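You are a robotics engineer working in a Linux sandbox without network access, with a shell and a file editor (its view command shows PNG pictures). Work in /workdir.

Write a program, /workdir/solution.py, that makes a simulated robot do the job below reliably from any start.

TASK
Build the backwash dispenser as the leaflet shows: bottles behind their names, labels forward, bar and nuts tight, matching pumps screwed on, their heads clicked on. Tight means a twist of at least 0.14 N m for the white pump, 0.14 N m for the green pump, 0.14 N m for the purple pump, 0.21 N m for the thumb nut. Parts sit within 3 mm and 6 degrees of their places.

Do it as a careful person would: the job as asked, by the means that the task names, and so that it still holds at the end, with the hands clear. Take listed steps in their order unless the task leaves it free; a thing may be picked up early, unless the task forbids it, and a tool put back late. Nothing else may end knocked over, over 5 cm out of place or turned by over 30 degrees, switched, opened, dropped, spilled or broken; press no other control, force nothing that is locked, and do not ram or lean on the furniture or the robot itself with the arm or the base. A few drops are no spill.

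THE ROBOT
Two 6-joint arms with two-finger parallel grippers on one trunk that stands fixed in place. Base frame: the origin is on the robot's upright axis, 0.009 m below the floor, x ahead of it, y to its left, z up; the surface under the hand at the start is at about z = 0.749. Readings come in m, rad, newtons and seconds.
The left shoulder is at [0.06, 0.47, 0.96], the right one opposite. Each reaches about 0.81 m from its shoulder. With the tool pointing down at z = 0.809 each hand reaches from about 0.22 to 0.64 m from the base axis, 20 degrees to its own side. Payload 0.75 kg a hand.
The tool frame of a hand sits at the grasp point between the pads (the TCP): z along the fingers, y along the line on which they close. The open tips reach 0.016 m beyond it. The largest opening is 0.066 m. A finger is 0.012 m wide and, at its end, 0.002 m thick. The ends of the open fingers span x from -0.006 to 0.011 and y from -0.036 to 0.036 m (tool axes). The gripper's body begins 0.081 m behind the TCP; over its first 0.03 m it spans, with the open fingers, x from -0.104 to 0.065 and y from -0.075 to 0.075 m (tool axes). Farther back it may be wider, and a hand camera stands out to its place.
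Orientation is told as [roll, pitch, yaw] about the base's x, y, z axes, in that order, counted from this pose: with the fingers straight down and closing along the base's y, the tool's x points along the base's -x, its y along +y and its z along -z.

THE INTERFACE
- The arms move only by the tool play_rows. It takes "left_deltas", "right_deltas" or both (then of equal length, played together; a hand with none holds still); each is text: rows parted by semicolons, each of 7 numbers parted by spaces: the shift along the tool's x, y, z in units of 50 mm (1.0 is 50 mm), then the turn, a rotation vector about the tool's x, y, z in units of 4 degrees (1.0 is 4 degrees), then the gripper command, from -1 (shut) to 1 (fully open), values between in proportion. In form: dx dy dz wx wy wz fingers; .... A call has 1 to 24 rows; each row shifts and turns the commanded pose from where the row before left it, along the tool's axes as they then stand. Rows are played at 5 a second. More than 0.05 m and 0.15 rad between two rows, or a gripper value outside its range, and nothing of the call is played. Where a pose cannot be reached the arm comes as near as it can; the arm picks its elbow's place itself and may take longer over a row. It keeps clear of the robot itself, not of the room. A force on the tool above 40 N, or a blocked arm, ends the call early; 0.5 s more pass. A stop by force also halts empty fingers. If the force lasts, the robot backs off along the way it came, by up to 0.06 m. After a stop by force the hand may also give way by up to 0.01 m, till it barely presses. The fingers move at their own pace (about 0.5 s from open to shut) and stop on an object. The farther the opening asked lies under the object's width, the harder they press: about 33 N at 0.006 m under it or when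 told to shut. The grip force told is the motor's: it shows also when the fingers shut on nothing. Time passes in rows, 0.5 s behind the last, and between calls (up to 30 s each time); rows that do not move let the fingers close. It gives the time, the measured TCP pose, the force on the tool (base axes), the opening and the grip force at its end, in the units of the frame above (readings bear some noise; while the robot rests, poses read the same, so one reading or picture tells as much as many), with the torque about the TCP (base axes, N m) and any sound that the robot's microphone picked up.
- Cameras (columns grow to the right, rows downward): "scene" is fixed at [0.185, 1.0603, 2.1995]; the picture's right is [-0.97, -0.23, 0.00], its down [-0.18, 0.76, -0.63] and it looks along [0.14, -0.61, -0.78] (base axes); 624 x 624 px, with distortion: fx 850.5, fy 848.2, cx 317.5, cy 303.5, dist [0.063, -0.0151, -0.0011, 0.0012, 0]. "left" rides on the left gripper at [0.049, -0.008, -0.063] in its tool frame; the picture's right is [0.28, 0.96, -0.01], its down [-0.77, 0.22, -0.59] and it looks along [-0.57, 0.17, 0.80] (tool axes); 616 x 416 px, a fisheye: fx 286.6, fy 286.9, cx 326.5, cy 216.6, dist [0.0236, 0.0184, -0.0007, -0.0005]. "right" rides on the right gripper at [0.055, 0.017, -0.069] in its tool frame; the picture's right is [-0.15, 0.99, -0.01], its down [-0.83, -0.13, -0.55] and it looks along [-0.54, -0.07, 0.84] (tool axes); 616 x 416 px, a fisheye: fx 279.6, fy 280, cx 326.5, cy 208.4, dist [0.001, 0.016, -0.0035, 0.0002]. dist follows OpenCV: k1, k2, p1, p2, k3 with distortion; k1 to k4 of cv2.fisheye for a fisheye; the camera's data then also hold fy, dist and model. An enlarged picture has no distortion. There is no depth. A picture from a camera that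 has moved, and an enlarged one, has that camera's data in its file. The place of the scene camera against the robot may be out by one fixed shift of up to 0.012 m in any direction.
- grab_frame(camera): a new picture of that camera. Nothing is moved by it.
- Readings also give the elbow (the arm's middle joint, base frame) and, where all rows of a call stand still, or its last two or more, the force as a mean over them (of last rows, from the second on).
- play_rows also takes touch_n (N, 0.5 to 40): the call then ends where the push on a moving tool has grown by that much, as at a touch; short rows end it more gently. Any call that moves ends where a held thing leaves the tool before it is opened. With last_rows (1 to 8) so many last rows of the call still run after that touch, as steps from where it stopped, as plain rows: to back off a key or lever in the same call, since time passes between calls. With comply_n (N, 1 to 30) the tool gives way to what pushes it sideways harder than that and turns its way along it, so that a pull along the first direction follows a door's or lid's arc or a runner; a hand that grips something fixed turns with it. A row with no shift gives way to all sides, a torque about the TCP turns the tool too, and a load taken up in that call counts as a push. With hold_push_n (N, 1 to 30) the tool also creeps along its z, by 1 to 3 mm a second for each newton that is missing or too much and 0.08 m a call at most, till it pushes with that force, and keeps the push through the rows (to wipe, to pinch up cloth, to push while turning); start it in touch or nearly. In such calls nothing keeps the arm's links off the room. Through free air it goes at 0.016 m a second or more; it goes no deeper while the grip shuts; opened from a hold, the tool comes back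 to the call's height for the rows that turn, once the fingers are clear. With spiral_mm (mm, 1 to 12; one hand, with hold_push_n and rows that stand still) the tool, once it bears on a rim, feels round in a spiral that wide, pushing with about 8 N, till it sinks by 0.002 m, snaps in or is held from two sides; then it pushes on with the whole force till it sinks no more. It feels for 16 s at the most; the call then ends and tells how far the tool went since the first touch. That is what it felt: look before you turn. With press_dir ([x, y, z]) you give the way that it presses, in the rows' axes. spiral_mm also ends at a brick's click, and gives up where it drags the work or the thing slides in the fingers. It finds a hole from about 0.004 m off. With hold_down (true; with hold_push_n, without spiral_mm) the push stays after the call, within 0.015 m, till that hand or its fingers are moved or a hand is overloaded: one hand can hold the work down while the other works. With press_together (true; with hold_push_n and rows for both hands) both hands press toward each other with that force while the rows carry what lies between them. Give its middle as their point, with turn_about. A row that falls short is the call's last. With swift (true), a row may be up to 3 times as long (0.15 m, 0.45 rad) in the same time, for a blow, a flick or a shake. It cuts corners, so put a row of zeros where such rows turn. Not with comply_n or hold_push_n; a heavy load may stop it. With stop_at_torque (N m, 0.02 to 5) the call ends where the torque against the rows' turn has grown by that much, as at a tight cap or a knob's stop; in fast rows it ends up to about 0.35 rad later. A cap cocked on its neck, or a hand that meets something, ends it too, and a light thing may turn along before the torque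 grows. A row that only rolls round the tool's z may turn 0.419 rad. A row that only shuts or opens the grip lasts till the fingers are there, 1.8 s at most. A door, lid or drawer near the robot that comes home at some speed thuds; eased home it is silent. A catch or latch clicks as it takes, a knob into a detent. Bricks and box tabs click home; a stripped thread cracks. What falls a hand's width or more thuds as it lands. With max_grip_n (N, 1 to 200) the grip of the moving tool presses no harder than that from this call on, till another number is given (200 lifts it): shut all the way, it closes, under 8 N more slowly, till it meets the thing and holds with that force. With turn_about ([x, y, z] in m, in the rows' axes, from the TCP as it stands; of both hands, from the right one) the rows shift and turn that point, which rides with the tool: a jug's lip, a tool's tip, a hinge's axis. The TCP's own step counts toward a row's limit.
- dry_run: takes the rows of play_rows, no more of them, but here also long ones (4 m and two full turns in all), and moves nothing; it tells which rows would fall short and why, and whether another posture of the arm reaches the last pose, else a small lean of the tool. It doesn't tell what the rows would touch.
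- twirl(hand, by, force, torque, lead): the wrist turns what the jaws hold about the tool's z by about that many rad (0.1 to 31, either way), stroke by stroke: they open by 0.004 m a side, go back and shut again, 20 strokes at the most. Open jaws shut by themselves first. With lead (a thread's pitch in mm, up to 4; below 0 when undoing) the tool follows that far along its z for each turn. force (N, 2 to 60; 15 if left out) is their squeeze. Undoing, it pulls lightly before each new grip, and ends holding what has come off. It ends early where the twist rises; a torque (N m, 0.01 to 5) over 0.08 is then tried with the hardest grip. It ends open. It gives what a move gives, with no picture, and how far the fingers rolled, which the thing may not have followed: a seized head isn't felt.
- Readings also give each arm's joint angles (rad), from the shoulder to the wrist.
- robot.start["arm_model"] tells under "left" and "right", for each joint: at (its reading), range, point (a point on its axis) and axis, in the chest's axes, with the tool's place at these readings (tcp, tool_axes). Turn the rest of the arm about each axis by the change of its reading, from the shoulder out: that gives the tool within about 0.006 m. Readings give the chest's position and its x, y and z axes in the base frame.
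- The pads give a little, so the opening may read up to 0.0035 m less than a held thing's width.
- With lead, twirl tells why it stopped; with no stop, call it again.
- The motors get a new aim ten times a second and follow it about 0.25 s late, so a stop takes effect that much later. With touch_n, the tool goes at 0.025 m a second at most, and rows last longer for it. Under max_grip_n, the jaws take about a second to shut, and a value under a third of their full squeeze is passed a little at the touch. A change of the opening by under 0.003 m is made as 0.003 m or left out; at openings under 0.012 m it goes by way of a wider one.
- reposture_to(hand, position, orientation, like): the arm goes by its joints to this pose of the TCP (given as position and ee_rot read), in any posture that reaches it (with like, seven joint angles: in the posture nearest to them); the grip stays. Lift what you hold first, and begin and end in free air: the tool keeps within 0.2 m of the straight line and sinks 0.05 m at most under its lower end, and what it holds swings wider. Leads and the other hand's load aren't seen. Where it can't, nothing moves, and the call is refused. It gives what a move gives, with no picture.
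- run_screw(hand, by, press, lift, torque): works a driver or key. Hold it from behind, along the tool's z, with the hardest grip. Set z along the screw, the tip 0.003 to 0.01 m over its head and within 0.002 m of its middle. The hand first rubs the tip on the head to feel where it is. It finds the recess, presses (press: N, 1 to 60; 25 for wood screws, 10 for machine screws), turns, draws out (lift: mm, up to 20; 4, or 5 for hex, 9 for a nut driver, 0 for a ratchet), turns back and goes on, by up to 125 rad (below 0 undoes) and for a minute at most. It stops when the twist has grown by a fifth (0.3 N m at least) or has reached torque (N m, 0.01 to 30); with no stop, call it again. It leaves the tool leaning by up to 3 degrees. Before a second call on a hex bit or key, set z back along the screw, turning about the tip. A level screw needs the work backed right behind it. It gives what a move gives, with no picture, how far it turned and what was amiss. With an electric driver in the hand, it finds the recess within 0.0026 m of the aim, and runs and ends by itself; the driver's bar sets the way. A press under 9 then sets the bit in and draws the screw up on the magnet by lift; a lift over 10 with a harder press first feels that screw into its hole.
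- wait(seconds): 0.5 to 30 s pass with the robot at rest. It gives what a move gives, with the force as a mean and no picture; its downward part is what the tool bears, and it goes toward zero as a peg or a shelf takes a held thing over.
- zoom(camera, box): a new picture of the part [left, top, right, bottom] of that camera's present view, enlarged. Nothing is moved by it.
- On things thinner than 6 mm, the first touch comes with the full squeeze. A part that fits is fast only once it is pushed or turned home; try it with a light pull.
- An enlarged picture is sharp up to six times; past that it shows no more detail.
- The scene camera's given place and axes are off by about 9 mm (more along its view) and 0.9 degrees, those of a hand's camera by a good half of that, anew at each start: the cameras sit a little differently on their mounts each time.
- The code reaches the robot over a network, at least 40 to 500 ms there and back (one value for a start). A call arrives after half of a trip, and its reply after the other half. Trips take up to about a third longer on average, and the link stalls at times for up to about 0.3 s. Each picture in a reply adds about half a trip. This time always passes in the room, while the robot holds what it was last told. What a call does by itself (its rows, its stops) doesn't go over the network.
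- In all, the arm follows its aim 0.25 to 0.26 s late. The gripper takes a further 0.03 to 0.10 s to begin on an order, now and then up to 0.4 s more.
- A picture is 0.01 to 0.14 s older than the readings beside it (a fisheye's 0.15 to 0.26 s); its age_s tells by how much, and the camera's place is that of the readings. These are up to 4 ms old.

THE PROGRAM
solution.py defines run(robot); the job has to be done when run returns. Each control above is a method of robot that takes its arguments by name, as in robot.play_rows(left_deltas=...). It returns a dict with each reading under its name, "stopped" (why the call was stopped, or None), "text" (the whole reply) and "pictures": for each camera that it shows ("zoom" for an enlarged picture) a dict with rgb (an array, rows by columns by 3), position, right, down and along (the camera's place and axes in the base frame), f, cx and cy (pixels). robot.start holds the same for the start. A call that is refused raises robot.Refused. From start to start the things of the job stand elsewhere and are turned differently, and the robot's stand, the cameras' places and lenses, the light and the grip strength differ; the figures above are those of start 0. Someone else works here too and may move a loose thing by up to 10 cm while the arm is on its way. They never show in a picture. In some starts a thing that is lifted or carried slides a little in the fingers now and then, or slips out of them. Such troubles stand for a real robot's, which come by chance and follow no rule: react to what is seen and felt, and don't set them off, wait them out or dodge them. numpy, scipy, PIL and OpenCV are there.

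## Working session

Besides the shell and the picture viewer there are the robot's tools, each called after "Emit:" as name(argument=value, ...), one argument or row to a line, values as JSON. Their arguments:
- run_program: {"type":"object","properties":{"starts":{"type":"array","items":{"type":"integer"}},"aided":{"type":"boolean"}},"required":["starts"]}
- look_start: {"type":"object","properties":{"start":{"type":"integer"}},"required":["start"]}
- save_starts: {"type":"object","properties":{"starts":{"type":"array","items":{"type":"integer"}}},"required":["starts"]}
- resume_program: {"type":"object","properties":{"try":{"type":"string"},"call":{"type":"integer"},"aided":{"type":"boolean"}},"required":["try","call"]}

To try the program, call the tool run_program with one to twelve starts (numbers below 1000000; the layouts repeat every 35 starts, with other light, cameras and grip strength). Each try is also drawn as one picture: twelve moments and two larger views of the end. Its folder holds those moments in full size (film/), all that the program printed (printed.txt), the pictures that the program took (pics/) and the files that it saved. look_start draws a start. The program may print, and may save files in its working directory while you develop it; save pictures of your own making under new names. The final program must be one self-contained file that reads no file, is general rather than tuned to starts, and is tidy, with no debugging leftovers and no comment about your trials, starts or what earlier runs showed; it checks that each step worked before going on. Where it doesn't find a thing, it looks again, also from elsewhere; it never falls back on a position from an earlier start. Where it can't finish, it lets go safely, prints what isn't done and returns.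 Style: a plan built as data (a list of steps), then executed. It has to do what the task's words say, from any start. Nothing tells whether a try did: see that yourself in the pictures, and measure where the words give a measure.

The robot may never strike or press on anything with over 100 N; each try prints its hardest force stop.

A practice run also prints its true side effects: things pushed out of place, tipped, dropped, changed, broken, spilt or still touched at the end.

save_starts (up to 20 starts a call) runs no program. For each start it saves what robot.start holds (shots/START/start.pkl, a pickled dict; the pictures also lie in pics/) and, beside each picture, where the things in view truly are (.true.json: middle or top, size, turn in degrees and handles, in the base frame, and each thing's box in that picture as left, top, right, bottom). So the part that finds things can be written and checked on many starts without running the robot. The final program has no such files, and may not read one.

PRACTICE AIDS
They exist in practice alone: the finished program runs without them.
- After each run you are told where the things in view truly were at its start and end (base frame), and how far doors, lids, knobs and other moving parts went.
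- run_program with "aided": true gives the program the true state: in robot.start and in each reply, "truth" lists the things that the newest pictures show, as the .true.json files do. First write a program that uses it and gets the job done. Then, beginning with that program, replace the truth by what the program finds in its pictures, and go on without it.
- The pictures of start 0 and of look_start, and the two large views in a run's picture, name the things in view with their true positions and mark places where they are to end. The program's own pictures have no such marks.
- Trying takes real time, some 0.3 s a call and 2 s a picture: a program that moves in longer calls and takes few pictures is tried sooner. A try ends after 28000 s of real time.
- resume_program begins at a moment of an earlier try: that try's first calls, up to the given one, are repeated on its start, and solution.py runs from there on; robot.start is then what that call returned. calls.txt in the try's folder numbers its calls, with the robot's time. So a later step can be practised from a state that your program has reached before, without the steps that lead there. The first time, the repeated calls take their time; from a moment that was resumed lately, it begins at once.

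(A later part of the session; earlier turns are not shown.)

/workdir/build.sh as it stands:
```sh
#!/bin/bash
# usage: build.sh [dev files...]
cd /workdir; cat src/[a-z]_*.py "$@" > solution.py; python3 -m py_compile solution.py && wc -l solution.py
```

```bash
cd /workdir && cat src/g_plan.py
```

```text
# ---------------------------------------------------------------- choosing grips, places and ways

# In millimetres: height of the pads' middle on the thing, how far the tips reach past it, width of the thing there,
# opening to come with. In radians: greatest lean of the tool, direction of the fingers' flat side on the thing and
# how far that may be off.
Grip = namedtuple("Grip", "height depth width opening lean facing sector")
GRIPS = {
    "bottle": Grip(108, 8, 22.3, 46, 0.7, 0, np.pi),
    "bar": Grip(3.5, 6.5, 41.2, 60, 0.6, 0, 0.01),
    "nut": Grip(8.5, 5.5, 25.2, 40, 0.8, 0, np.pi),
    "pump": Grip(9.5, 7, 30.3, 44, 1.1, 0, np.pi),
    "head": Grip(15, 9, 22.5, 40, 0.7, np.pi / 2, 0.7),
}
FALLEN_GRIPS = {
    "bottle": GRIPS["bottle"]._replace(height=58, depth=10, width=49.6, opening=72),
    "nut": GRIPS["nut"]._replace(depth=4),
    "pump": GRIPS["pump"],
    "head": GRIPS["head"]._replace(height=2.5, depth=3.5, width=19.5, opening=36),
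}
# Millimetres over its seat at which a thing is clear of everything, meets its host, has surely gone in,
# and comes to rest without screwing or pressing.
Descent = namedtuple("Descent", "clear mouth caught loose")
DESCENTS = {
    "bottle": Descent(130, 20, 10, 0),
    "bar": Descent(52, 27, 7, 0),
    "nut": Descent(42, 12, 9.8, 6.5),
    "pump": Descent(108, 13, 10.8, 7.5),
    "head": Descent(38, 9, 7.8, 5),
}
YAWS, LEANS = np.arange(48) * np.pi / 24, np.arange(12) / 10
ATTITUDES = np.array([[tool_pose([0, 0, 0], yaw, lean) for yaw in YAWS] for lean in LEANS])
BAR_ATTITUDES = np.array([[tool_pose(along * heading(yaw), yaw, lean) for yaw in YAWS]
                          for along in (0, -0.07, 0.07) for lean in LEANS[:7]])  # between or beyond the ends of its rest
TURNED = (np.arange(len(YAWS))[:, None] + np.arange(len(YAWS))) % len(YAWS)
PAD, TIP = 0.003, 0.016  # the middle of the finger tips, along the tool's x and z
HOVER, SWEEP = 0.03, 0.08
Leg = namedtuple("Leg", "arm grip goal cost")  # grip: the tool's pose in the thing's frame
NO_LEG = Leg(None, None, None, np.inf)


def hand_balls(opening):
    """Balls that wrap the hand: middles in the tool's frame, and radii."""
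    balls = [(3 + x * (6 + 23 * back), side * (500 * opening + 2 + y * 22 * back), 16 - 66 * back, 1 + 6 * back)
             for back in (0, 0.15, 0.35, 0.65, 1) for x, y in ((-1, 0.3), (0, 1), (1, 0.3)) for side in (-1, 1)]
    balls += [(x, y, -85, 20) for x in (-12, 12) for y in range(-60, 61, 30)]
    balls += [(55, y, -77, 17) for y in (-10, 10)] + [(x, 0, -117, 34) for x in (-95, -50, 25)]
    balls += [(0, 0, z, 48) for z in (-125, -165, -205)]
    return np.array(balls) / 1000


def clearance(poses, balls, things, table):
    """The least room between the balls, carried to each of the poses, and the things or the table."""
    middles = carried(poses, balls[:, :3])
    distances = middles[..., 2] - table
    for thing in things:
        distances = np.minimum(distances, thing.distance(middles))
    return np.min(distances - balls[:, 3], -1)


def grip_for(thing):
    return (FALLEN_GRIPS if thing.has_fallen else GRIPS)[thing.kind]


def opening_for(thing):
    return min(grip_for(thing).opening * thing.size / 1000, FULL_OPENING)


def grips_on(thing, attitudes=ATTITUDES):
    """The tool's pose in the thing's frame, for each attitude."""
    grip, attitudes = grip_for(thing), BAR_ATTITUDES if thing.kind == "bar" else attitudes
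    return frame([0, 0, grip.height * thing.size / 1000]) @ attitudes @ frame([-PAD, 0, grip.depth / 1000 - TIP])


def tool_costs(rig, thing, tools, rise, obstacles=None, extra=0.0):
    """For each arm, how ill each tool pose serves to take or put the thing. Without obstacles, only the reach counts."""
    raised = frame(UP * rise) @ tools
    costs = np.array([0.7 * arm.strain(tools) + 0.3 * arm.strain(raised) for arm in rig.arms])
    lean = angle_between(tools[..., :3, 2], -UP)
    costs += np.where(lean < LEANS[-1] + 0.03, lean ** 2, np.inf) + 20 * tools[..., 2, 1] ** 2 + extra
    usable = np.isfinite(costs).any(0)
    if obstacles is not None:
        way = np.array([frame(UP * height) for height in (0.005, min(rise, HOVER))])[:, None] @ tools[usable]
        balls = hand_balls(opening_for(thing))
        table = rig.bench.height + np.where(balls[:, 2] > -0.02, -0.008, 0.005)  # only the finger tips may graze it
        room = clearance(way, balls, obstacles, table).min(0)
        costs[:, usable] += np.where(room > 0, 4 * np.maximum(1 - room / 0.008, 0) ** 2, np.inf)
        for tried in rig.tried:  # where the same grip comes up again, it didn't work
            costs += 1.5 * np.exp(-np.sum(((tools - tried) * [2, 2, 2, 40]) ** 2, (-1, -2)))
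    return costs


def grip_costs(rig, thing, pose, rise, obstacles=None):
    """How ill each grip (arm, lean, yaw) suits the thing when it stands at pose."""
    grip, grips = GRIPS[thing.kind], grips_on(thing)
    off, lean = np.abs(wrap(YAWS - grip.facing, np.pi)) / grip.sector, angle_between(grips[..., :3, 2], -UP)
    extra = np.where((off <= 1) & (lean < grip.lean + 0.01), 0.2 * off ** 2 * (grip.sector < 1), np.inf)
    if thing.kind == "bar":
        extra += (grips[..., 0, 3] / 0.04) ** 2 + 2 * np.maximum(lean - 0.3, 0)
    return tool_costs(rig, thing, pose @ grips, rise, obstacles, extra)


def cheapest_legs(first, second):
    """For each turn of the thing on its way, the least cost of one grip that serves both ends."""
    return (first[:, :, None] + second[:, :, TURNED]).min((0, 1, 3))


def best_leg(rig, thing, first, second, goal, turn):
    costs = first + second[:, :, TURNED[turn]]
    hand, lean, yaw = np.unravel_index(costs.argmin(), costs.shape)
    return Leg(rig.arms[hand], grips_on(thing)[lean, yaw], goal @ frame(axes=rot_z(YAWS[turn])), costs.min())


def alike_turns(thing):
    """The turns with which the thing sits equally well in its seat."""
    return np.arange(0, len(YAWS), {"nut": 1, "pump": 1, "bar": len(YAWS) // 2}.get(thing.kind, len(YAWS)))


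def descent_of(thing):
    return Descent(*np.array(DESCENTS[thing.kind]) * thing.size / 1000)


def seat_rise(thing):
    return descent_of(thing).clear


def lift_of(thing):
    """How far the thing has to rise straight up from where it is."""
    if thing.is_over_seat:
        return max(seat_rise(thing) - gap(thing.seat, thing.pose)[2], HOVER)
    return 0.1 * thing.size if thing.kind == "pump" and not thing.has_fallen else HOVER


def pick_costs(rig, thing):
    return grip_costs(rig, thing, thing.pose, lift_of(thing), rig.bench.but(thing))


def direct_leg(rig, thing, seat):
    """The best single grip that takes the thing from where it is to its seat."""
    first = pick_costs(rig, thing)
    last = tool_costs(rig, thing, seat @ grips_on(thing), seat_rise(thing), rig.bench.but(thing))
    turns = alike_turns(thing)
    return best_leg(rig, thing, first, last, seat, turns[cheapest_legs(first, last)[turns].argmin()])


class Floor:
    """A map of the table in which each cell tells, bit by bit, which things are near. The last bit is the table's edge."""

    CELL = 0.004
    CORNER = np.array([0.0, -0.8])

    def __init__(self, bench, margins, edge_margin):
        places = self.CORNER + self.CELL * np.stack(np.indices((240, 400)), -1)
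        self.bits = ((bench.in_from_edge(places) < edge_margin) | (places[..., 0] < 0.22)) << len(margins)
        for bit, (thing, margin) in enumerate(margins.items()):
            for height in (0.005, 0.016):
                self.bits |= (thing.distance(np.insert(places, 2, bench.height + height, -1)) < margin) << bit

    def under(self, points):
        """The bits that any point in each set of points has."""
        cells = np.clip((points[..., :2] - self.CORNER) / self.CELL + 0.5, 0, np.array(self.bits.shape) - 1).astype(int)
        return np.bitwise_or.reduce(self.bits[cells[..., 0], cells[..., 1]], -1)


def footprint(thing):
    """Points some 2 cm apart that cover the thing as seen from above, in its own frame."""
    points = thing.shape.edges(10 * UP) * [thing.size, thing.size, 0]
    points = points[np.argsort(-norm(points))]
    return points[np.unique(np.round(points / 0.022), axis=0, return_index=True)[1]]


def staging_leg(rig, thing, seat, keep_clear=()):
    """The best way to a free place on the table from which one grip takes the thing to its seat."""
    bench = rig.bench
    others = bench.but(thing)
    small = thing.kind in ("nut", "head")
    margins = {other: 0.06 if small and other.kind in ("base", "bottle", "stand", "leaflet") else 0.025 for other in others}
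    margins.update({ghost: 0.03 for ghost in keep_clear})
    margins.update({ghost: 0.07 for ghost in keep_clear[-1:] if small})
    floor = Floor(bench, margins, 0.015)
    first, last = pick_costs(rig, thing), grip_costs(rig, thing, seat, seat_rise(thing), None if keep_clear else others)
    last = last[:, :, TURNED[alike_turns(thing)]].min(2)
    outlines = np.array([footprint(thing) @ rot_z(yaw).T for yaw in YAWS])

    def rated(place, obstacles=None):
        free = floor.under(place + outlines) == 0
        if not free.any():
            return np.inf, None
        middle = tool_costs(rig, thing, frame(place) @ grips_on(thing), HOVER, obstacles)
        costs = np.where(free, cheapest_legs(first, middle) + np.minimum(cheapest_legs(last, middle), 20), np.inf)
        way = norm(place - thing.place) + norm(place - seat[:3, 3])
        return costs.min() + way, best_leg(rig, thing, first, middle, frame(place), costs.argmin())

    places = sorted(bench.places(0.025), key=lambda place: rated(place)[0])
    for first_place in range(0, 60, 6):
        cost, leg = min((rated(place, others) for place in places[first_place:first_place + 6]), key=lambda entry: entry[0])
        if np.isfinite(cost):
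            return leg._replace(cost=cost)
    return NO_LEG


def roomy_places(rig, thing):
    """Places on the table that are far from all else, and handy for the arm that is nearest to the thing."""
    bench = rig.bench
    places = bench.places(0.04)
    room = np.min([bench.in_from_edge(places)] + [other.distance(places + UP * 0.01) for other in bench.but(thing)], 0)
    stretch = np.maximum(rig.nearest_arm(thing.place).distance(places) - 0.5, 0)
    return places[np.argsort(0.5 * stretch + 0.05 * norm(places - thing.place) - room)[:9]]


def tipping_legs(rig, thing, turn, tilts):
    """Ways to tip a fallen thing about the line on which the fingers close, to each tilt that it can rest with.

    The tilts rise from 0. Each way's cost includes that of the further ways that it takes to get the thing upright.
    """
    others, places = rig.bench.but(thing), roomy_places(rig, thing)
    body = np.insert(thing.shape.edges(np.ones(3))[::5] * thing.size, 3, 0.01, 1)
    grips = grips_on(thing, np.array([tool_pose([0, 0, 0], side - turn, lean)
                                      for side in (0, np.pi) for lean in np.arange(-np.pi, np.pi, 0.05)]))
    first, onward = tool_costs(rig, thing, thing.pose @ grips, HOVER, others), None
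    for tilt in tilts:
        stance, rise = resting(thing.kind, thing.size, turn, tilt), HOVER
        goals = np.array([frame(place, rot_z(yaw)) @ stance for place in places for yaw in YAWS[::3]])
        goals = goals[(clearance(goals, body, others, 0) > 0) & (rig.bench.in_from_edge((goals @ grips[0])[:, :3, 3]) > 0.03)]
        if thing.kind == "pump" and tilt == 0:  # it can stand only in its seat
            goals, rise = np.array([thing.seat @ frame(axes=rot_z(yaw)) for yaw in YAWS]), seat_rise(thing)
        if not len(goals):
            return
        costs = tool_costs(rig, thing, goals[:, None] @ grips, rise, others)
        costs += (5 + (costs + onward).min((0, 2)) if tilt else norm(goals[:, :3, 3] - thing.seat[:3, 3]))[:, None]
        onward, costs = costs.min(1, keepdims=True), costs + first[:, None]
        hand, goal, grip = np.unravel_index(costs.argmin(), costs.shape)
        yield Leg(rig.arms[hand], grips[grip], goals[goal], costs.min())


def righting_leg(rig, thing):
    """The first of the ways that get a fallen thing upright."""
    kind = KINDS[thing.kind]
    tilts = sorted({0} | {tilt for _, tilt in kind.falls if tilt < tilt_of(thing.pose) + 0.7})
    if tilts[-1] < 2:
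        turn = -bearing(-thing.pose[2])
        turns = [turn - wrap(turn, kind.period) if thing.kind == "bottle" else turn]
        turns += [turn + aside for aside in (-0.4, -0.2, 0.2, 0.4) if not kind.period]
    else:
        turns = [turn for turn, tilt in kind.falls if tilt < 2] if kind.period else YAWS[:24:6]
    legs = [leg for turn in turns for leg in tipping_legs(rig, thing, turn, tilts)]
    return min(legs, key=lambda leg: leg.cost, default=NO_LEG)


def plan_sweep(rig, thing):
    """The arm, the tool's first pose and its shift that best push a thing to where there is more room and reach."""
    bench, balls, options = rig.bench, hand_balls(0), []
    body = thing.outer(thing.shape.edges(thing.inner(thing.place + 10 * UP))) - thing.middle
    others, ghost = bench.but(thing), np.insert(body + thing.middle, 3, 0.0, 1)
    for way in map(heading, YAWS[::2]):
        behind = 0.012 - np.min(body[np.abs(np.cross(way, body)[:, 2]) < 0.015] @ way)
        shifts = np.array([frame(0.05 * UP)] + [frame(length * way) for length in np.linspace(0, SWEEP, 5)])
        room = clearance(shifts[1:] @ frame(0.003 * UP), ghost, others, 0)
        if room.min() < min(room[0] - 0.001, 0.005) or bench.in_from_edge(thing.middle + SWEEP * way) < 0.05:
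            continue
        tools = shifts[:, None, None] @ frame(thing.middle - behind * way) @ ATTITUDES @ frame([-PAD, 0, 0.004 - TIP])
        free = (clearance(tools, balls, others, bench.height - 0.002).min(0) > 0.001) & (clearance(tools[1], balls, [thing], 0) > 0)
        for arm in rig.arms:
            costs = np.where(free, arm.strain(tools).max(0) + LEANS[:, None] ** 2, np.inf) - 30 * room[-1] \
                + 40 * max(arm.distance(thing.middle + SWEEP * way), 0.45)
            options.append((costs.min(), arm, tools[1].reshape(-1, 4, 4)[costs.argmin()], SWEEP * way))
    cost, *plan = min(options, key=lambda option: option[0], default=[np.inf])
    if not np.isfinite(cost):
        raise Setback(f"the fingers can't get at the {thing}", thing)
    return plan


STATIONS = np.array([-POST, -PITCH, 0, PITCH, POST]) / (2 * POST) + 0.5  # from one post to the other
MOVING_PRICE = {"nut": 0.8, "head": 0.8, "bottle": 1.2, "bar": 3.0}
Pull = namedtuple("Pull", "end start goal")  # which post, from where to where


def base_faults(rig, posts, limit):
    """For each pair of post places, by how much it misses what the arms need, and what it costs them."""
    stations = posts[:, None, 0] + STATIONS[:, None] * (posts[:, None, 1] - posts[:, None, 0])
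    reach = {arm: arm.distance(stations) for arm in rig.arms}
    upright = np.minimum(*reach.values())
    along = 0.075 * unit(posts[:, 1] - posts[:, 0])
    pump_arm, bottle_arm, bar_arm = (rig.nearest_arm(rig.bench.all(kind)[0].place) for kind in ("pump", "bottle", "bar"))
    bar_wrist = np.minimum(bar_arm.distance(stations[:, 2] + along), bar_arm.distance(stations[:, 2] - along))
    missing = np.maximum(upright - limit, 0).sum(1) + np.maximum(reach[pump_arm][:, 1:4] - 0.655, 0).sum(1)
    cost = 12 * np.maximum(upright - 0.52, 0).sum(1) + np.clip((bar_wrist - 0.54) / 0.1, 0, 1) * 20 \
        + np.clip((reach[pump_arm] - 0.62) / 0.07, 0, 1).sum(1) * 1.5 \
        + np.clip((reach[bottle_arm][:, 1:4] - 0.63) / 0.05, 0, 1).sum(1) * 1.5
    return missing, cost


def towed(posts, ends, shifts):
    """Both posts along pulls on one of them. The other post trails like a trailer's axle."""
    which = np.arange(len(posts))
    head, tail = posts[which, ends] @ [1, 1j], posts[which, 1 - ends] @ [1, 1j]
    shift = (shifts @ [1, 1j])[:, None] * np.linspace(0.125, 1, 8)
    length = np.abs(head - tail)[:, None]
    slant = 2 * np.arctan(np.tan(np.angle((head - tail)[:, None] / shift) / 2) * np.exp(-np.abs(shift) / length))
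    head = head[:, None] + shift
    pair = np.stack([head, head - length * np.exp(1j * (np.angle(shift) + slant))], -1)
    pair = np.where(ends[:, None, None] == 0, pair, pair[..., ::-1])
    return np.stack([pair.real, pair.imag], -1)


def can_tow(arm, starts, shifts):
    """Roughly, whether the arm can hold a post all along each pull with a finger behind it."""
    ends = np.stack([starts, starts + shifts])
    out, way = unit(ends.mean(0) - arm.shoulder[:2]), unit(shifts)
    along = np.sum(out * way, -1)[:, None]
    out = unit(unit(out - along * way) + np.clip(along, -0.5, 0) * way)
    return (arm.distance(ends).max(0) < 0.555) | (arm.distance(ends - 0.12 * out).max(0) < 0.56)


def base_between(base, posts):
    return Thing("base", frame([*posts.mean(0), base.pose[2, 3]], rot_z(bearing(posts[1] - posts[0]))), base.size)


def plan_pulls(rig, chance):
    """Pulls that bring the base where each nut and pump can be turned from straight above.

    Gives the pulls, the things that are in their way, and the base along that way.
    """
    bench, base = rig.bench, rig.bench.base
    posts = base.outer([[-POST / 1000, 0, 0], [POST / 1000, 0, 0]])[None, :, :2]
    rim = footprint(base)
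    here = np.vstack([apply(base.pose, rim + UP * height) for height in (0.005, 0.016)])
    others = [thing for thing in bench.but(base) if thing.kind not in ("pump", "stud")]
    margins = {thing: min(0.02, thing.distance(here).min() - 0.004) for thing in others}
    on_the_way = Floor(bench, margins, min(0.003, bench.in_from_edge(here).min() - 0.004))
    at_the_end = Floor(bench, {t: 0.055 if t.kind in ("nut", "head") else m for t, m in margins.items()}, 0.0)
    prices = np.array([MOVING_PRICE.get(thing.kind, 1000) for thing in others] + [1000])

    def touched(floor, pairs):
        along = unit(pairs[..., 1, :] - pairs[..., 0, :])
        axes = np.stack([along, along[..., ::-1] * [-1, 1]], -2)
        middles = pairs.mean(-2).reshape(len(pairs), -1, 2)
        return np.bitwise_or.reduce([floor.under(middles + (point @ axes).reshape(middles.shape)) for point in rim[:, :2]])

    def price(bits):
        return (bits[:, None] >> np.arange(len(prices)) & 1) @ prices

    spent, bits, stories, best = np.zeros(1), np.zeros(1, int), [()], (500, None, None)
    for count in range(6):
        missing, cost = base_faults(rig, posts, 0.547 if count else 0.556)
        in_the_way = bits | touched(at_the_end, posts)
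        total = spent + cost + price(in_the_way) + 1000 * (missing > 0)
        if total.min() < best[0]:
            best = total.min(), stories[total.argmin()], in_the_way[total.argmin()]
        promise = spent + 0.5 * cost + price(bits) + 12 * missing
        order = [k for k in np.argsort(promise) if spent[k] + price(bits[k:k + 1])[0] + 1 < best[0]]
        if not order:
            break
        distinct = np.sort(np.unique(np.round(posts[order] / 0.035), axis=0, return_index=True)[1])[:150]
        parents = chance.choice(np.array(order)[distinct], 24000)
        ends = chance.integers(2, size=len(parents))
        shifts = unit(chance.normal(size=(len(parents), 2))) * (0.012 + 0.29 * chance.random((len(parents), 1)) ** 1.5)
        starts = posts[parents, ends]
        held = np.any([can_tow(arm, starts, shifts) for arm in rig.arms], axis=0)
        steady = np.sum(shifts * unit(posts[parents, 1 - ends] - starts), -1) < 0.09
        parents, ends, shifts, starts = (values[held & steady] for values in (parents, ends, shifts, starts))
        ways = towed(posts[parents], ends, shifts)
        posts, spent, bits = ways[:, -1], spent[parents] + 1 + 3 * norm(shifts), bits[parents] | touched(on_the_way, ways)
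        stories = [stories[parent] + ((Pull(end, start, start + shift), way),)
                   for parent, end, start, shift, way in zip(parents, ends, starts, shifts, ways)]
    _, story, in_the_way = best
    if story is None:
        raise Failed("there is no way to draw the base within reach")
    ghosts = [base] + [base_between(base, pair) for _, way in story for pair in way]
    return [pull for pull, _ in story], [thing for bit, thing in enumerate(others) if in_the_way >> bit & 1], ghosts
```

```bash
cd /workdir && cat src/i_moves.py
```

```text
# ---------------------------------------------------------------- taking and putting

def upright(pose):
    return frame(pose[:3, 3], rot_z(yaw_of(pose)))


def reach_down(arm, goal, mouth=0.012, play=0.0012):
    """From above, bring the open fingers down round a thing. Gives how far short of goal they stay."""
    tips = np.array([PAD, 0, TIP])
    arm.step(backed_off(goal, 0.022))
    return arm.lower(tips, apply(goal, tips), mouth, play, way_out(goal))


def let_go(arm):
    """Open the fingers as wide as they were before, and rise clear."""
    if arm.held:
        arm.held.pose, arm.held = arm.pose @ arm.hold, None
    arm.set_opening(arm.last_opening)
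    arm.glide(shifted(arm.pose, UP * (HOVER + 0.005)))


def grasp(arm, thing):
    if abs(arm.set_opening(0) - grip_for(thing).width * thing.size / 1000) > 0.004:
        let_go(arm)
        raise Setback(f"the fingers missed the {thing}", thing)


def off_table(bench, thing, grip):
    """The tool's pose for a grip on the thing, raised as far as it takes to keep the finger tips off the table."""
    tool, table = thing.pose @ grip, thing.bottom if thing.bottom < bench.height + 0.005 else bench.height
    return shifted(tool, UP * max(table - apply(tool, FINGER[:2])[:, 2].min(), 0))


def pick(rig, thing, leg):
    arm = leg.arm
    rig.tried.append(thing.pose @ leg.grip)
    arm.set_opening(opening_for(thing))
    rig.approach(arm, backed_off(thing.pose @ leg.grip, HOVER))
    if not rig.spot(arm, thing, leeway(0.003, 0.001, 0.03)):
        raise Setback(f"the {thing} is not where it was", thing)
    if reach_down(arm, off_table(rig.bench, thing, leg.grip)) > 0.004:
        let_go(arm)
        raise Setback(f"the fingers don't get round the {thing}", thing)
    grasp(arm, thing)
    if not thing.is_over_seat:
        thing.taken_from = thing.pose
    arm.held, arm.hold, thing.mounted = thing, inverse(arm.pose) @ thing.pose, False
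    arm.hold[1, 3] -= apply(arm.hold, leg.grip[2, 3] * UP)[1]  # the fingers centre it
    rig.views = []
    arm.glide(shifted(arm.pose, UP * lift_of(thing)))
    rig.check_hold(arm)


def set_down(rig, arm, goal):
    """Put the held thing down at goal."""
    thing = arm.held
    thing.pose = arm.pose @ arm.hold
    if thing.is_over_seat:
        arm.glide(shifted(arm.pose, UP * lift_of(thing)))
    thing.pose = goal
    rig.travel(arm, arm.drawn_in(shifted(goal @ inverse(arm.hold), UP * (lift_of(thing) + 0.005))))
    rig.see_hold(arm)
    thing.pose, key = goal, arm.hold[:3, 3]
    tool = off_table(rig.bench, thing, inverse(arm.hold))
    arm.glide(shifted(tool, UP * 0.022))
    if arm.lower(key, apply(tool, key) - 0.001 * UP, 0.0, 0.003) > 0.009 and goal is not thing.taken_from:
        arm.glide(shifted(arm.pose, UP * HOVER))
        raise Setback(f"something is in the way of the {thing}", rig.bench.base)
    let_go(arm)
    thing.pose = nudged(goal, gap(goal, thing.pose) * [1, 1, 0, 0, 0, 1])
    if not rig.spot(arm, thing, leeway(0.003, 0.001, 0.04)):
        raise Setback(f"the {thing} didn't stay where it was put", thing)


def hover_over_seat(rig, arm, turn):
    """Bring the held thing over its seat, measuring the host from two places and the thing in the fingers."""
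    thing, host, bench = arm.held, arm.held.host, rig.bench

    def over(height):
        return shifted(thing.seat @ turn @ inverse(arm.hold), UP * height)

    rig.travel(arm, rig.lookout(arm, over(seat_rise(thing) + 0.015), host))
    first = arm.camera.look_at(host, 0.009)
    if not bench.refit(host, [first], leeway(0.002, 0.001, 0.005)):
        raise Setback(f"the {host} is not where it was", bench.base)
    rig.check_hold(arm)
    arm.glide(over(seat_rise(thing)))
    arm.glide(over(descent_of(thing).mouth + 0.028))
    second = arm.camera.look_at(host, 0.007)
    bench.refit(host, [first, second], leeway(0.001, 0.0015, 0.005, 0.004 * (host.kind == "bottle")))
    bench.refit(host, [second], leeway(0.0005, 0.0003, 0.002))
    rig.check_hold(arm)


def seat_offset(thing):
    """The twist from the thing's seat to the thing, turns that make no difference left out."""
    period = 2 * np.pi / len(alike_turns(thing))
    yaw = yaw_of(thing.pose) - yaw_of(thing.seat)
    return gap(thing.seat @ frame(axes=rot_z(yaw - wrap(yaw, period) * (period > 1))), thing.pose)


TRIES = [(0, 0), (0, 0), (-1.3, 0), (1.3, 0), (0, 1.3), (0, -1.3), (-2.5, 0), (2.5, 0)]  # mm, tool's x and y


def insert(rig, arm, turn):
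    """Lower the held thing into its seat. Where it is held up at the mouth, measure anew and try again."""
    thing, host, (_, mouth, caught, loose) = arm.held, arm.held.host, descent_of(arm.held)
    aim = loose - 0.001
    hover_over_seat(rig, arm, turn)
    for count, offset in enumerate(TRIES):
        seat = shifted(thing.seat @ turn, upright(arm.pose)[:3, :2] @ offset / 1000)
        key, tool = arm.hold[:3, 3], seat @ inverse(arm.hold)
        arm.step(shifted(tool, UP * (mouth + 0.017)))
        if thing.kind == "bar":  # half a degree would take its ends off the studs
            arm.lower(key, seat[:3, 3] + UP * (mouth + 0.005), 0.0, 0.001)
            roll(arm, -gap(arm.pose, tool)[5])
        height = aim + arm.lower(key, seat[:3, 3] + UP * aim, mouth - aim, 0.0005)
        for _ in range(3):
            if caught < height < mouth + (0.003 if thing.kind == "bar" and count else -0.005):
                height -= arm.feel_down(key)
        if height < caught:
            return let_go(arm)
        arm.glide(shifted(arm.pose, UP * 0.028))
        if abs(height - mouth) < 0.003:  # the touch tells the mouth's height better than the pictures did
            rig.bench.move(host, shifted(host.pose, UP * (height - mouth)))
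        rig.spot(arm, host, leeway(0.0012, 0.0001, 0.003))
        rig.check_hold(arm)
    raise Setback(f"the {thing} won't go in", rig.bench.base)


def is_seated(rig, arm, thing, height):
    """Look whether the thing sits squarely in its seat, at most that high over it."""
    if thing.kind not in ("nut", "pump"):  # these hide what they sit on
        rig.spot(arm, thing.host, leeway(0.001, 0.0005, 0.003))
    if not rig.spot(arm, thing, leeway(0.0012, 0.003, 0.03, 0.02)):
        return False
    off = seat_offset(thing)
    return norm(off[:2]) < 0.006 and off[2] < height and norm(off[3:5]) < (0.2 if thing.kind == "head" else 0.06)


def check_caught(rig, arm, thing):
    if not is_seated(rig, arm, thing, descent_of(thing).loose + 0.005):
        raise Setback(f"the {thing} doesn't sit right", thing)
    thing.mounted = True


def sweep(rig, thing):
    """Push the thing to a better place with the tips of the shut fingers."""
    arm, start, shift = plan_sweep(rig, thing)
    arm.set_opening(0)
    rig.approach(arm, shifted(start, 0.05 * UP))
    if reach_down(arm, start) < 0.004:
        for share in np.linspace(0, 1, 12):
            arm.glide(shifted(start, share * shift))
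    arm.glide(shifted(arm.pose, 0.06 * UP - 0.1 * shift))
    arm.set_opening(FULL_OPENING)


def carry(rig, thing, leg):
    """Take the thing to the leg's goal, which is its seat or a place on the table."""
    if not np.isfinite(leg.cost):
        sweep(rig, thing)
        raise Setback(f"no grip got at the {thing} where it was", thing)
    turn = inverse(thing.seat) @ leg.goal
    pick(rig, thing, leg)
    if norm(turn[:3, 3]) < 0.001:
        insert(rig, leg.arm, turn)
        check_caught(rig, leg.arm, thing)
    else:
        set_down(rig, leg.arm, leg.goal)


def stand_up(rig, thing):
    for _ in range(5):
        carry(rig, thing, righting_leg(rig, thing))
        if not thing.has_fallen:
            return
    raise Failed(f"the {thing} won't stand up")


def carry_in(rig, thing):
    """Take the thing to its seat, by way of a place on the table where one grip doesn't serve."""
    for count in range(5):
        if thing.mounted:
            return
        leg = direct_leg(rig, thing, thing.seat)
        if leg.cost > 2 and thing.kind != "pump":
            detour = staging_leg(rig, thing, thing.seat)
            leg = detour if detour.cost + 1.5 + 2 * count < leg.cost else leg
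        if thing.kind != "pump" or np.isfinite(leg.cost):
            carry(rig, thing, leg)
    raise Failed(f"no grip takes the {thing} to its seat")


# ---------------------------------------------------------------- screwing, pressing, towing

STROKE = 4.75  # rad
WRIST_FRICTION = 0.06  # N m


def plumb_grip(arm, point, roll):
    """The tool upright with its tips round point, the wrist rolled that far from its middle."""
    return tool_pose(point + UP * TIP, arm.outward(point) - roll)


def roll(arm, angle, pace=0.3, **options):
    count = int(abs(angle) / pace) + 1
    return arm.play([frame(axes=rot_z(angle / count))] * count, **options)


def twist_up(arm, torque):
    """Turn on in small steps until the wrist feels the torque or the fingers slip. Gives the most that it felt."""
    felt, most = [0.0], 0.0
    while most < torque and felt[-1] > most - 0.1 and len(felt) < 13 and roll(arm, 0.03):
        felt.append(arm.reply[arm.hand + "_wrist_torque"][2] - WRIST_FRICTION)
        most = max(most, np.mean(felt[-2:]))
    return most


def is_home(rig, arm, thing, slack):
    """Look from two sides, by rolling the upright hand, whether the thing is right down in its seat."""
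    views = [arm.camera.look_at(thing, 0.02)]
    roll(arm, 1.6 * np.sign(SIDE[arm.hand] * arm.q[5]), 0.41)
    views.append(arm.camera.look_at(thing, 0.02))
    if thing.kind != "pump":
        rig.bench.refit(thing.host, views, leeway(0.0015, 0.0005, 0.003))
    thing.pose = shifted(thing.pose, -0.7 * seat_offset(thing)[:3])
    return rig.bench.refit(thing, views, leeway(0.002, 0.0025, 0.03, 0.02)) and seat_offset(thing)[2] < slack


def screw_down(rig, thing, torque):
    """Turn the thing clockwise, stroke by stroke, until it is down and takes the torque."""
    arm, opening = rig.nearest_arm(thing.place), opening_for(thing)
    arm.set_opening(opening)
    rig.approach(arm, plumb_grip(arm, thing.place + UP * HOVER, -2.75))
    check_caught(rig, arm, thing)
    tips, low = np.array([0, 0, TIP]), np.append(thing.place[:2], thing.seat[2, 3] + 0.0035)
    arm.step(plumb_grip(arm, low + UP * 0.025, -2.75))
    arm.lower(tips, low + UP * 0.002, 0.012, 0.001)
    for _ in range(16):
        grasp(arm, thing)
        thing.engaged = True
        tight = not roll(arm, STROKE, 0.2, stop_at_torque=0.12) and twist_up(arm, torque + 0.05) >= torque
        if tight:
            break
        arm.set_opening(opening)
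        roll(arm, -wrap(yaw_of(plumb_grip(arm, low, -2.75)) - yaw_of(arm.pose) - 3) - 3, 0.41)
        for _ in range(4):
            off = low - apply(arm.pose, tips)
            if norm(off * [1, 1, 0.35]) > 0.0008:
                arm.nudge(tips, 0.8 * off)
    let_go(arm)
    rig.spot_base(arm)
    if not (tight and is_home(rig, arm, thing, 0.003)):
        raise Setback(f"the {thing} isn't screwed down", thing)


def across_spout(arm, head, height):
    """The tool upright with its tips that high over the head's foot, a finger on either side of the spout."""
    return plumb_grip(arm, head.place + UP * height, wrap(arm.outward(head.place) - yaw_of(head.pose) - np.pi / 2, np.pi))


def press_home(rig, head):
    """Press on the head with the finger tips until it has snapped down."""
    arm, tips = rig.nearest_arm(head.place), np.array([PAD, 0, TIP])
    rig.approach(arm, across_spout(arm, head, HOVER + 0.01))
    check_caught(rig, arm, head)
    top = head.at(0, 0, 21)[:3, 3]
    arm.set_opening(0.013)
    arm.lower(tips, top, 0.0, 0.0008)
    for _ in range(25):
        if not arm.nudge(tips, np.append(0.6 * (top - apply(arm.pose, tips))[:2], -0.004)) or arm.force[2] > 30:
            break
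    arm.glide(across_spout(arm, head, 0.055))
    arm.glide(across_spout(arm, head, 0.04))
    arm.set_opening(opening_for(head))
    if not is_home(rig, arm, head, 0.0018):
        raise Setback(f"the {head} isn't clicked on")
    head.engaged = True


def aim_spout(rig, head):
    """Turn the head on its stem until its spout points forward."""
    arm = rig.nearest_arm(head.place)
    for _ in range(4):
        if abs(seat_offset(head)[5]) < 0.04:
            return
        rig.approach(arm, across_spout(arm, head, HOVER + 0.01))
        check_caught(rig, arm, head)
        if abs(seat_offset(head)[5]) < 0.06:
            return
        reach_down(arm, across_spout(arm, head, 0.009), play=0.0005)
        grasp(arm, head)
        goal = yaw_of(arm.pose) - seat_offset(head)[5]
        for _ in range(8):
            if abs(left := wrap(yaw_of(arm.pose) - goal)) > 0.01:
                roll(arm, left)
        let_go(arm)
        head.pose = frame(head.place, head.seat[:3, :3])
        check_caught(rig, arm, head)
    raise Setback(f"the {head} won't point forward")


def tow(rig, pull):
    """Draw the base along by one of its posts."""
    bench, base = rig.bench, rig.bench.base
    posts = base.outer([[-POST / 1000, 0, 0.09], [POST / 1000, 0, 0.09]])
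    shift = np.append(pull.goal - pull.start, 0)
    grips = ATTITUDES @ frame([-PAD, 0, 0.012])
    way = np.array([frame(posts[pull.end] + offset) for offset in
                    (0.07 * UP, *np.linspace(0, shift, 5), shift + 0.07 * UP)])[:, None, None] @ grips
    room = clearance(way, hand_balls(0.04), bench.but(base, *bench.riders(base)), bench.height).min(0)
    outward = np.array([heading(yaw) for yaw in YAWS]) @ unit(shift)
    costs = np.array([arm.strain(way[1:-1]).max(0) for arm in rig.arms]) + LEANS[:, None] ** 2 \
        + 100 * np.maximum(0.02 - room, 0) + 20 * np.maximum(outward - 0.1, 0) + 12 * outward ** 2 + 20 * np.maximum(LEANS - 0.7, 0)[:, None]
    if not np.isfinite(costs.min()):
        raise Setback("no grip serves to draw the base")
    hand, lean, yaw = np.unravel_index(costs.argmin(), costs.shape)
    arm, post = rig.arms[hand], base.inner(posts[pull.end])
    arm.set_opening(0.04)
    rig.travel(arm, arm.drawn_in(way[0, lean, yaw]))
    if not rig.spot(arm, base, leeway(0.003, 0.001, 0.01)):
        raise Setback("the base is not where it was", base)
    grip = frame(base.outer(post)) @ grips[lean, yaw]
    arm.glide(shifted(grip, UP * 0.03))
    reach_down(arm, grip)
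    if arm.set_opening(0) < 0.008:
        raise Setback("the fingers missed the post", base)
    start = arm.pose
    for _ in range(int(norm(shift) / 0.008) + 10):
        left = gap(arm.pose, shifted(start, shift))
        if arm.width < 0.004 or norm(left[:2]) < 0.003:
            break
        stride = np.clip((37 - norm(arm.force)) / 1600, 0, min(0.02, norm(left[:2])))
        lift = np.clip((arm.force[2] + 8) / 2000, -0.003, 0.008 + left[2])  # the base jams if it is pressed down
        arm.slide(np.append(stride * unit(left[:2]), lift), pace=0.006)
    moved = gap(start, arm.pose)[None, :2]
    bench.move(base, base_between(base, towed(posts[None, :, :2], np.array([pull.end]), moved)[0, -1]).pose)
    arm.set_opening(0.04)
    arm.glide(arm.drawn_in(shifted(arm.pose, UP * 0.085)))
    if not rig.spot_base(arm):
        raise Setback("the base didn't follow the pull", base)
```

```bash
cd /workdir && cat src/h_rig.py
```

```text
# ---------------------------------------------------------------- moving about and looking

# ahead, to the arm's own side, lean
SURVEY_STOPS = [(0.30, 0.45, -0.15), (0.52, 0.44, 0.1), (0.47, 0.18, 0.1), (0.31, 0.12, -0.15)]
# shift of the hand to its own side, its yaw, how far to the sides the scene camera looks
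SURVEY_VARIANTS = [(0.0, 0.0, 0.33), (-0.1, -0.6, 0.38), (0.06, 0.6, 0.43)]


class Rig:
    """The robot and what it knows of the table."""

    def __init__(self, robot):
        self.arms = [Arm(robot, hand) for hand in HANDS]
        self.scene = Camera(robot, "scene", bystanders=self.arms)
        self.bench = Bench()
        self.views = []  # of the last survey, for as long as nothing has been put elsewhere
        self.tried = []  # the tool's pose at each grip so far
        self.variants = itertools.cycle(SURVEY_VARIANTS)
        self.chance = np.random.default_rng(0)

    def nearest_arm(self, point):
        return min(self.arms, key=lambda arm: arm.distance(point))

    def route(self, arm, goal):
        """The postures on the lowest way to goal that leaves room round the hand and its load."""
        balls, things = hand_balls(arm.width), self.bench.but(arm.held)
        if arm.held:
            load = apply(arm.hold, arm.held.shape.edges(np.ones(3))[::3] * arm.held.size)
            balls = np.vstack([balls, np.insert(load, 3, 0.0, 1)])

        def shortfall(postures):
            poses = np.array([arm.pose_at(q) for a, b in zip([arm.q] + postures, postures)
                              for q in np.linspace(a, b, int(norm((b - a) * [25, 25, 20, 10, 10, 6])) + 2)])
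            room, places = clearance(poses, balls, things, self.bench.height), poses[:, :3, 3]
            near_ends = np.minimum(*(room[end] + 0.2 * norm(places - places[end]) for end in (0, -1)))
            return np.max(np.minimum(0.03, near_ends - 0.003) - room)

        routes = [[goal]]
        escapes = ([], [shifted(arm.pose, [0.07, 0, 0])])  # from under the robot's plate
        for escape, stretch, height in itertools.product(escapes, (0.58, 0.47), self.bench.height + np.arange(0.1, 0.36, 0.04)):
            routes.append(escape + [arm.drawn_in(shifted(pose, UP * max(height - pose[2, 3], 0)), stretch)
                                    for pose in (escape or [arm.pose]) + [goal]] + [goal])
        least, best = np.inf, None
        for poses in routes:
            postures = [arm.solve(pose) for pose in poses]
            if all(posture is not None for posture in postures) and (lack := shortfall(postures)) < least - 0.002:
                least, best = lack, postures
            if least <= 0:
                break
        if best is None:
            raise Setback("the place is out of reach")
        return best

    def go(self, arm, goal):
        for _ in range(3):
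            if all(arm.swing([posture]) for posture in self.route(arm, goal) if norm(posture - arm.q) > 0.02):
                return
        raise Setback("the arm was stopped on its way")

    def park(self, arm):
        if norm(gap(arm.pose, arm.rest)[:3]) > 0.03:
            self.go(arm, arm.rest)

    def travel(self, arm, goal):
        """Put the other arm away, then take this one to goal."""
        self.park(self.arms[arm is self.arms[0]])
        self.go(arm, goal)

    def approach(self, arm, goal):
        """Travel to a goal close over something. A long move can end a centimetre off, so it ends higher up."""
        self.travel(arm, arm.drawn_in(backed_off(goal, 0.02), 0.585))
        arm.glide(arm.drawn_in(goal, 0.59))

    def survey(self):
        """Look over the whole table, from other places each time, until all parts are found."""
        bench = self.bench
        for strictness, (shift, yaw, sweep) in zip((1.0, 0.95, 0.9, 0.8), self.variants):
            self.views = []
            for arm in self.arms:
                side = SIDE[arm.hand]
                for ahead, aside, lean in SURVEY_STOPS:
                    self.travel(arm, arm.drawn_in(tool_pose([ahead, side * (aside + shift), 1.03], side * yaw, lean)))
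                    if arm.fingers < 1:
                        arm.set_opening(FULL_OPENING)
                    self.views.append(arm.camera.wide())
            self.park(self.arms[-1])
            self.views += [self.scene.look([x, y, bench.height + 0.04] + STAR * [0.17, 0.2, 0.05])
                           for x in (0.34, 0.56) for y in (-sweep, 0, sweep)]
            if bench.base.pose is not None:
                bench.confirm(self.views, strictness)
            overhead = Overhead(self.views)
            bench.find_standing(overhead, ["base"], strictness)
            if bench.base in bench.missing:
                continue
            if bench.is_known:
                for part in list(bench.missing):
                    self.track_down(part, overhead, strictness)
            else:
                bench.find_standing(overhead, KINDS, strictness)
            if not bench.missing:
                return overhead
        raise Failed(f"the {bench.missing[0]} is nowhere to be seen")

    def track_down(self, part, overhead, strictness):
        """Look closely, from all round, at one place after another where a lost part may be."""
        bench = self.bench
        hints = bench.hints_at(part, overhead)
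        places = [hint.middle for hint in hints[:3]] + Stain(bench, overhead.views, part).blots()[:4]
        places = [place for k, place in enumerate(places) if all(norm(place - other) > 0.02 for other in places[:k])]
        best, best_support = None, strictness * 0.7 * KINDS[part.kind].shows
        for place in places:
            reach = np.clip(1.3 * norm(part.shape.points - part.core).max(), 0.06, 0.17)
            views = [self.face_view(place + 0.005 * STAR, heading(angle), reach) for angle in (np.pi, 1.2, -1.2)]
            self.views = [*self.views, *filter(None, views), self.scene.look(place + reach * STAR)]
            support, found = bench.search_at(part, self.views, place, hints)
            if support > best_support:
                best, best_support = found, support
            if support > KINDS[part.kind].shows:
                break
        if best:
            bench.enter(part, best)

    def level(self, views):
        """Tip the frame that the calibration gave until the table is level in it."""
        turn, self.bench.height = self.bench.lean()
        for arm in self.arms:
            origin = frame(arm.chain.points[0])
            arm.errors[12:] = gap(origin, turn @ arm.foot() @ origin)[:5]
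        self.scene.errors = gap(self.scene.told, turn @ self.scene.pose)
        for thing in self.bench.things:
            thing.pose = turn @ thing.pose if thing.kind == "leaflet" else frame(apply(turn, thing.place), thing.pose[:3, :3])
        for view in views:
            view.place()

    def face_view(self, points, normal, margin=0.0):
        """A view of points on an upright face, from the best place that a hand can get to. None if there is none."""
        count, middle, options = 6000, points.mean(0), []
        for arm in self.arms:
            poses = self.chance.choice(ATTITUDES.reshape(-1, 4, 4), count)
            in_picture = unit(self.chance.uniform([-0.25, -0.5, 1], [0.25, -0.25, 1], (count, 3)))
            sight = np.einsum("nij,nj->ni", poses[:, :3, :3], in_picture @ arm.mount[:3, :3].T)
            distance = self.chance.uniform(0.2, 0.35, count)
            poses[:, :3, 3] = middle - sight * distance[:, None] - poses[:, :3, :3] @ arm.mount[:3, 3]
            merit = np.minimum(-sight @ normal, 0.6) - 0.05 * arm.strain(poses) - distance
            usable = np.isfinite(merit) & (-sight @ normal > 0.16) & (poses[:, 0, 3] > 0.2)
            poses, merit = poses[usable], merit[usable]
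            free = clearance(poses, hand_balls(arm.width), self.bench.things, self.bench.height) > 0.035
            options += zip(merit[free], itertools.repeat(arm), poses[free])
        for _, arm, pose in sorted(options, key=lambda option: -option[0])[:300]:
            if arm.camera.preview(pose).sees(points, self.bench.things).mean() > 0.9 and arm.solve(pose) is not None:
                self.travel(arm, pose)
                return arm.camera.look(middle + np.vstack([1.3 * (points - middle), margin * STAR]))
        return None

    def lookout(self, arm, pose, thing):
        """A pose to one side of the given one from which much of the thing shows, past the hand's load."""
        back, others = unit(pose[:3, 0] * [1, 1, 0]), self.bench.but(arm.held)

        def merit(option):
            view = arm.camera.preview(option)
            shift = option[:3, 3] - pose[:3, 3]
            shown = view.sees(thing.outer(thing.shape.edges(view.eye)), others).mean()
            return 0.4 * np.log(shown + 0.02) + 5 * min(abs(np.cross(back, shift)[2]), 0.035) - 2 * norm(shift)

        return max((arm.drawn_in(shifted(pose, behind * back + aside * side * np.cross(UP, back)))
                    for behind in (0, 0.03, 0.07, 0.11) for aside in (0.04, 0.08, 0.12) for side in (-1, 1)), key=merit)

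    def spot(self, arm, thing, spread):
        """Look at the thing from where the hand is, and fit it. False if it isn't there."""
        views = [arm.camera.look_at(thing, 0.02 if thing.kind == "head" else 0.004 + 2.5 * spread[0, 0])]
        if thing.kind == "head" and self.bench.refit(thing, views, spread):
            face_spout_forward(thing, views, self.bench.but(thing))
            spread = spread * [0.3, 0.3, 0.3, 1, 1, 1, 1]
        return self.bench.refit(thing, views, spread)

    def spot_base(self, arm):
        """See where the base has got to, after it was pulled or twisted."""
        bench = self.bench
        views = [arm.camera.wide(), self.scene.look_at(bench.base, 0.05)]
        guesses = [bench.base.at(x, y, 0) for x in (0, -20, 20) for y in (0, -15, 15)]
        return bench.refit(bench.base, views, leeway(0.007, 0.001, 0.05), guesses) \
            and bench.refit(bench.base, views, leeway(0.002, 0.0003, 0.012))

    def see_hold(self, arm):
        """See how the held thing lies in the fingers. False if it can't be made out."""
        thing = arm.held
        thing.pose = arm.pose @ arm.hold
        view = arm.camera.look_at(thing, 0.008)
        view.carried = []
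        axes, pads = arm.pose[:3, :3], apply(arm.pose, [PAD, 0, TIP / 2])
        spread = np.zeros((7, 7))
        spread[:3, :3], spread[3:6, 3:6] = axes * [0.0015, 0.0005, 0.0015], axes * [0.008, 0.03, 0.03]
        spread[:3, 3:6] = -skew(thing.place - pads) @ spread[3:6, 3:6]
        guesses = [thing.pose] + [shifted(thing.pose, -UP * drop) for drop in (0.004, 0.008, 0.012)]
        for axis in (axes[:, 1], thing.pose[:3, 2])[:1 + (thing.kind in ("bottle", "head"))]:
            guesses += [frame(pads, rot(angle * axis)) @ frame(-pads) @ thing.pose
                        for angle in (-0.4, -0.3, -0.2, -0.1, 0.1, 0.2, 0.3, 0.4)]
        seen = any(self.bench.refit(thing, [view], share * spread, guesses, least=0.5) for share in (1, 4))
        arm.hold = inverse(arm.pose) @ thing.pose
        return seen

    def check_hold(self, arm):
        if not self.see_hold(arm):
            raise Setback(f"the {arm.held} doesn't lie in the fingers as it should")
```

```bash
cd /workdir && ./build.sh dev/log.py dev/slip.py && rm -rf cache/src_051 && cp -r src cache/src_051 && df -h . | tail -1 && du -sh runs cache
```

```text
2856 solution.py
/dev/vda        252G   16G   66G  20% /
13G	runs
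1.7G	cache
```

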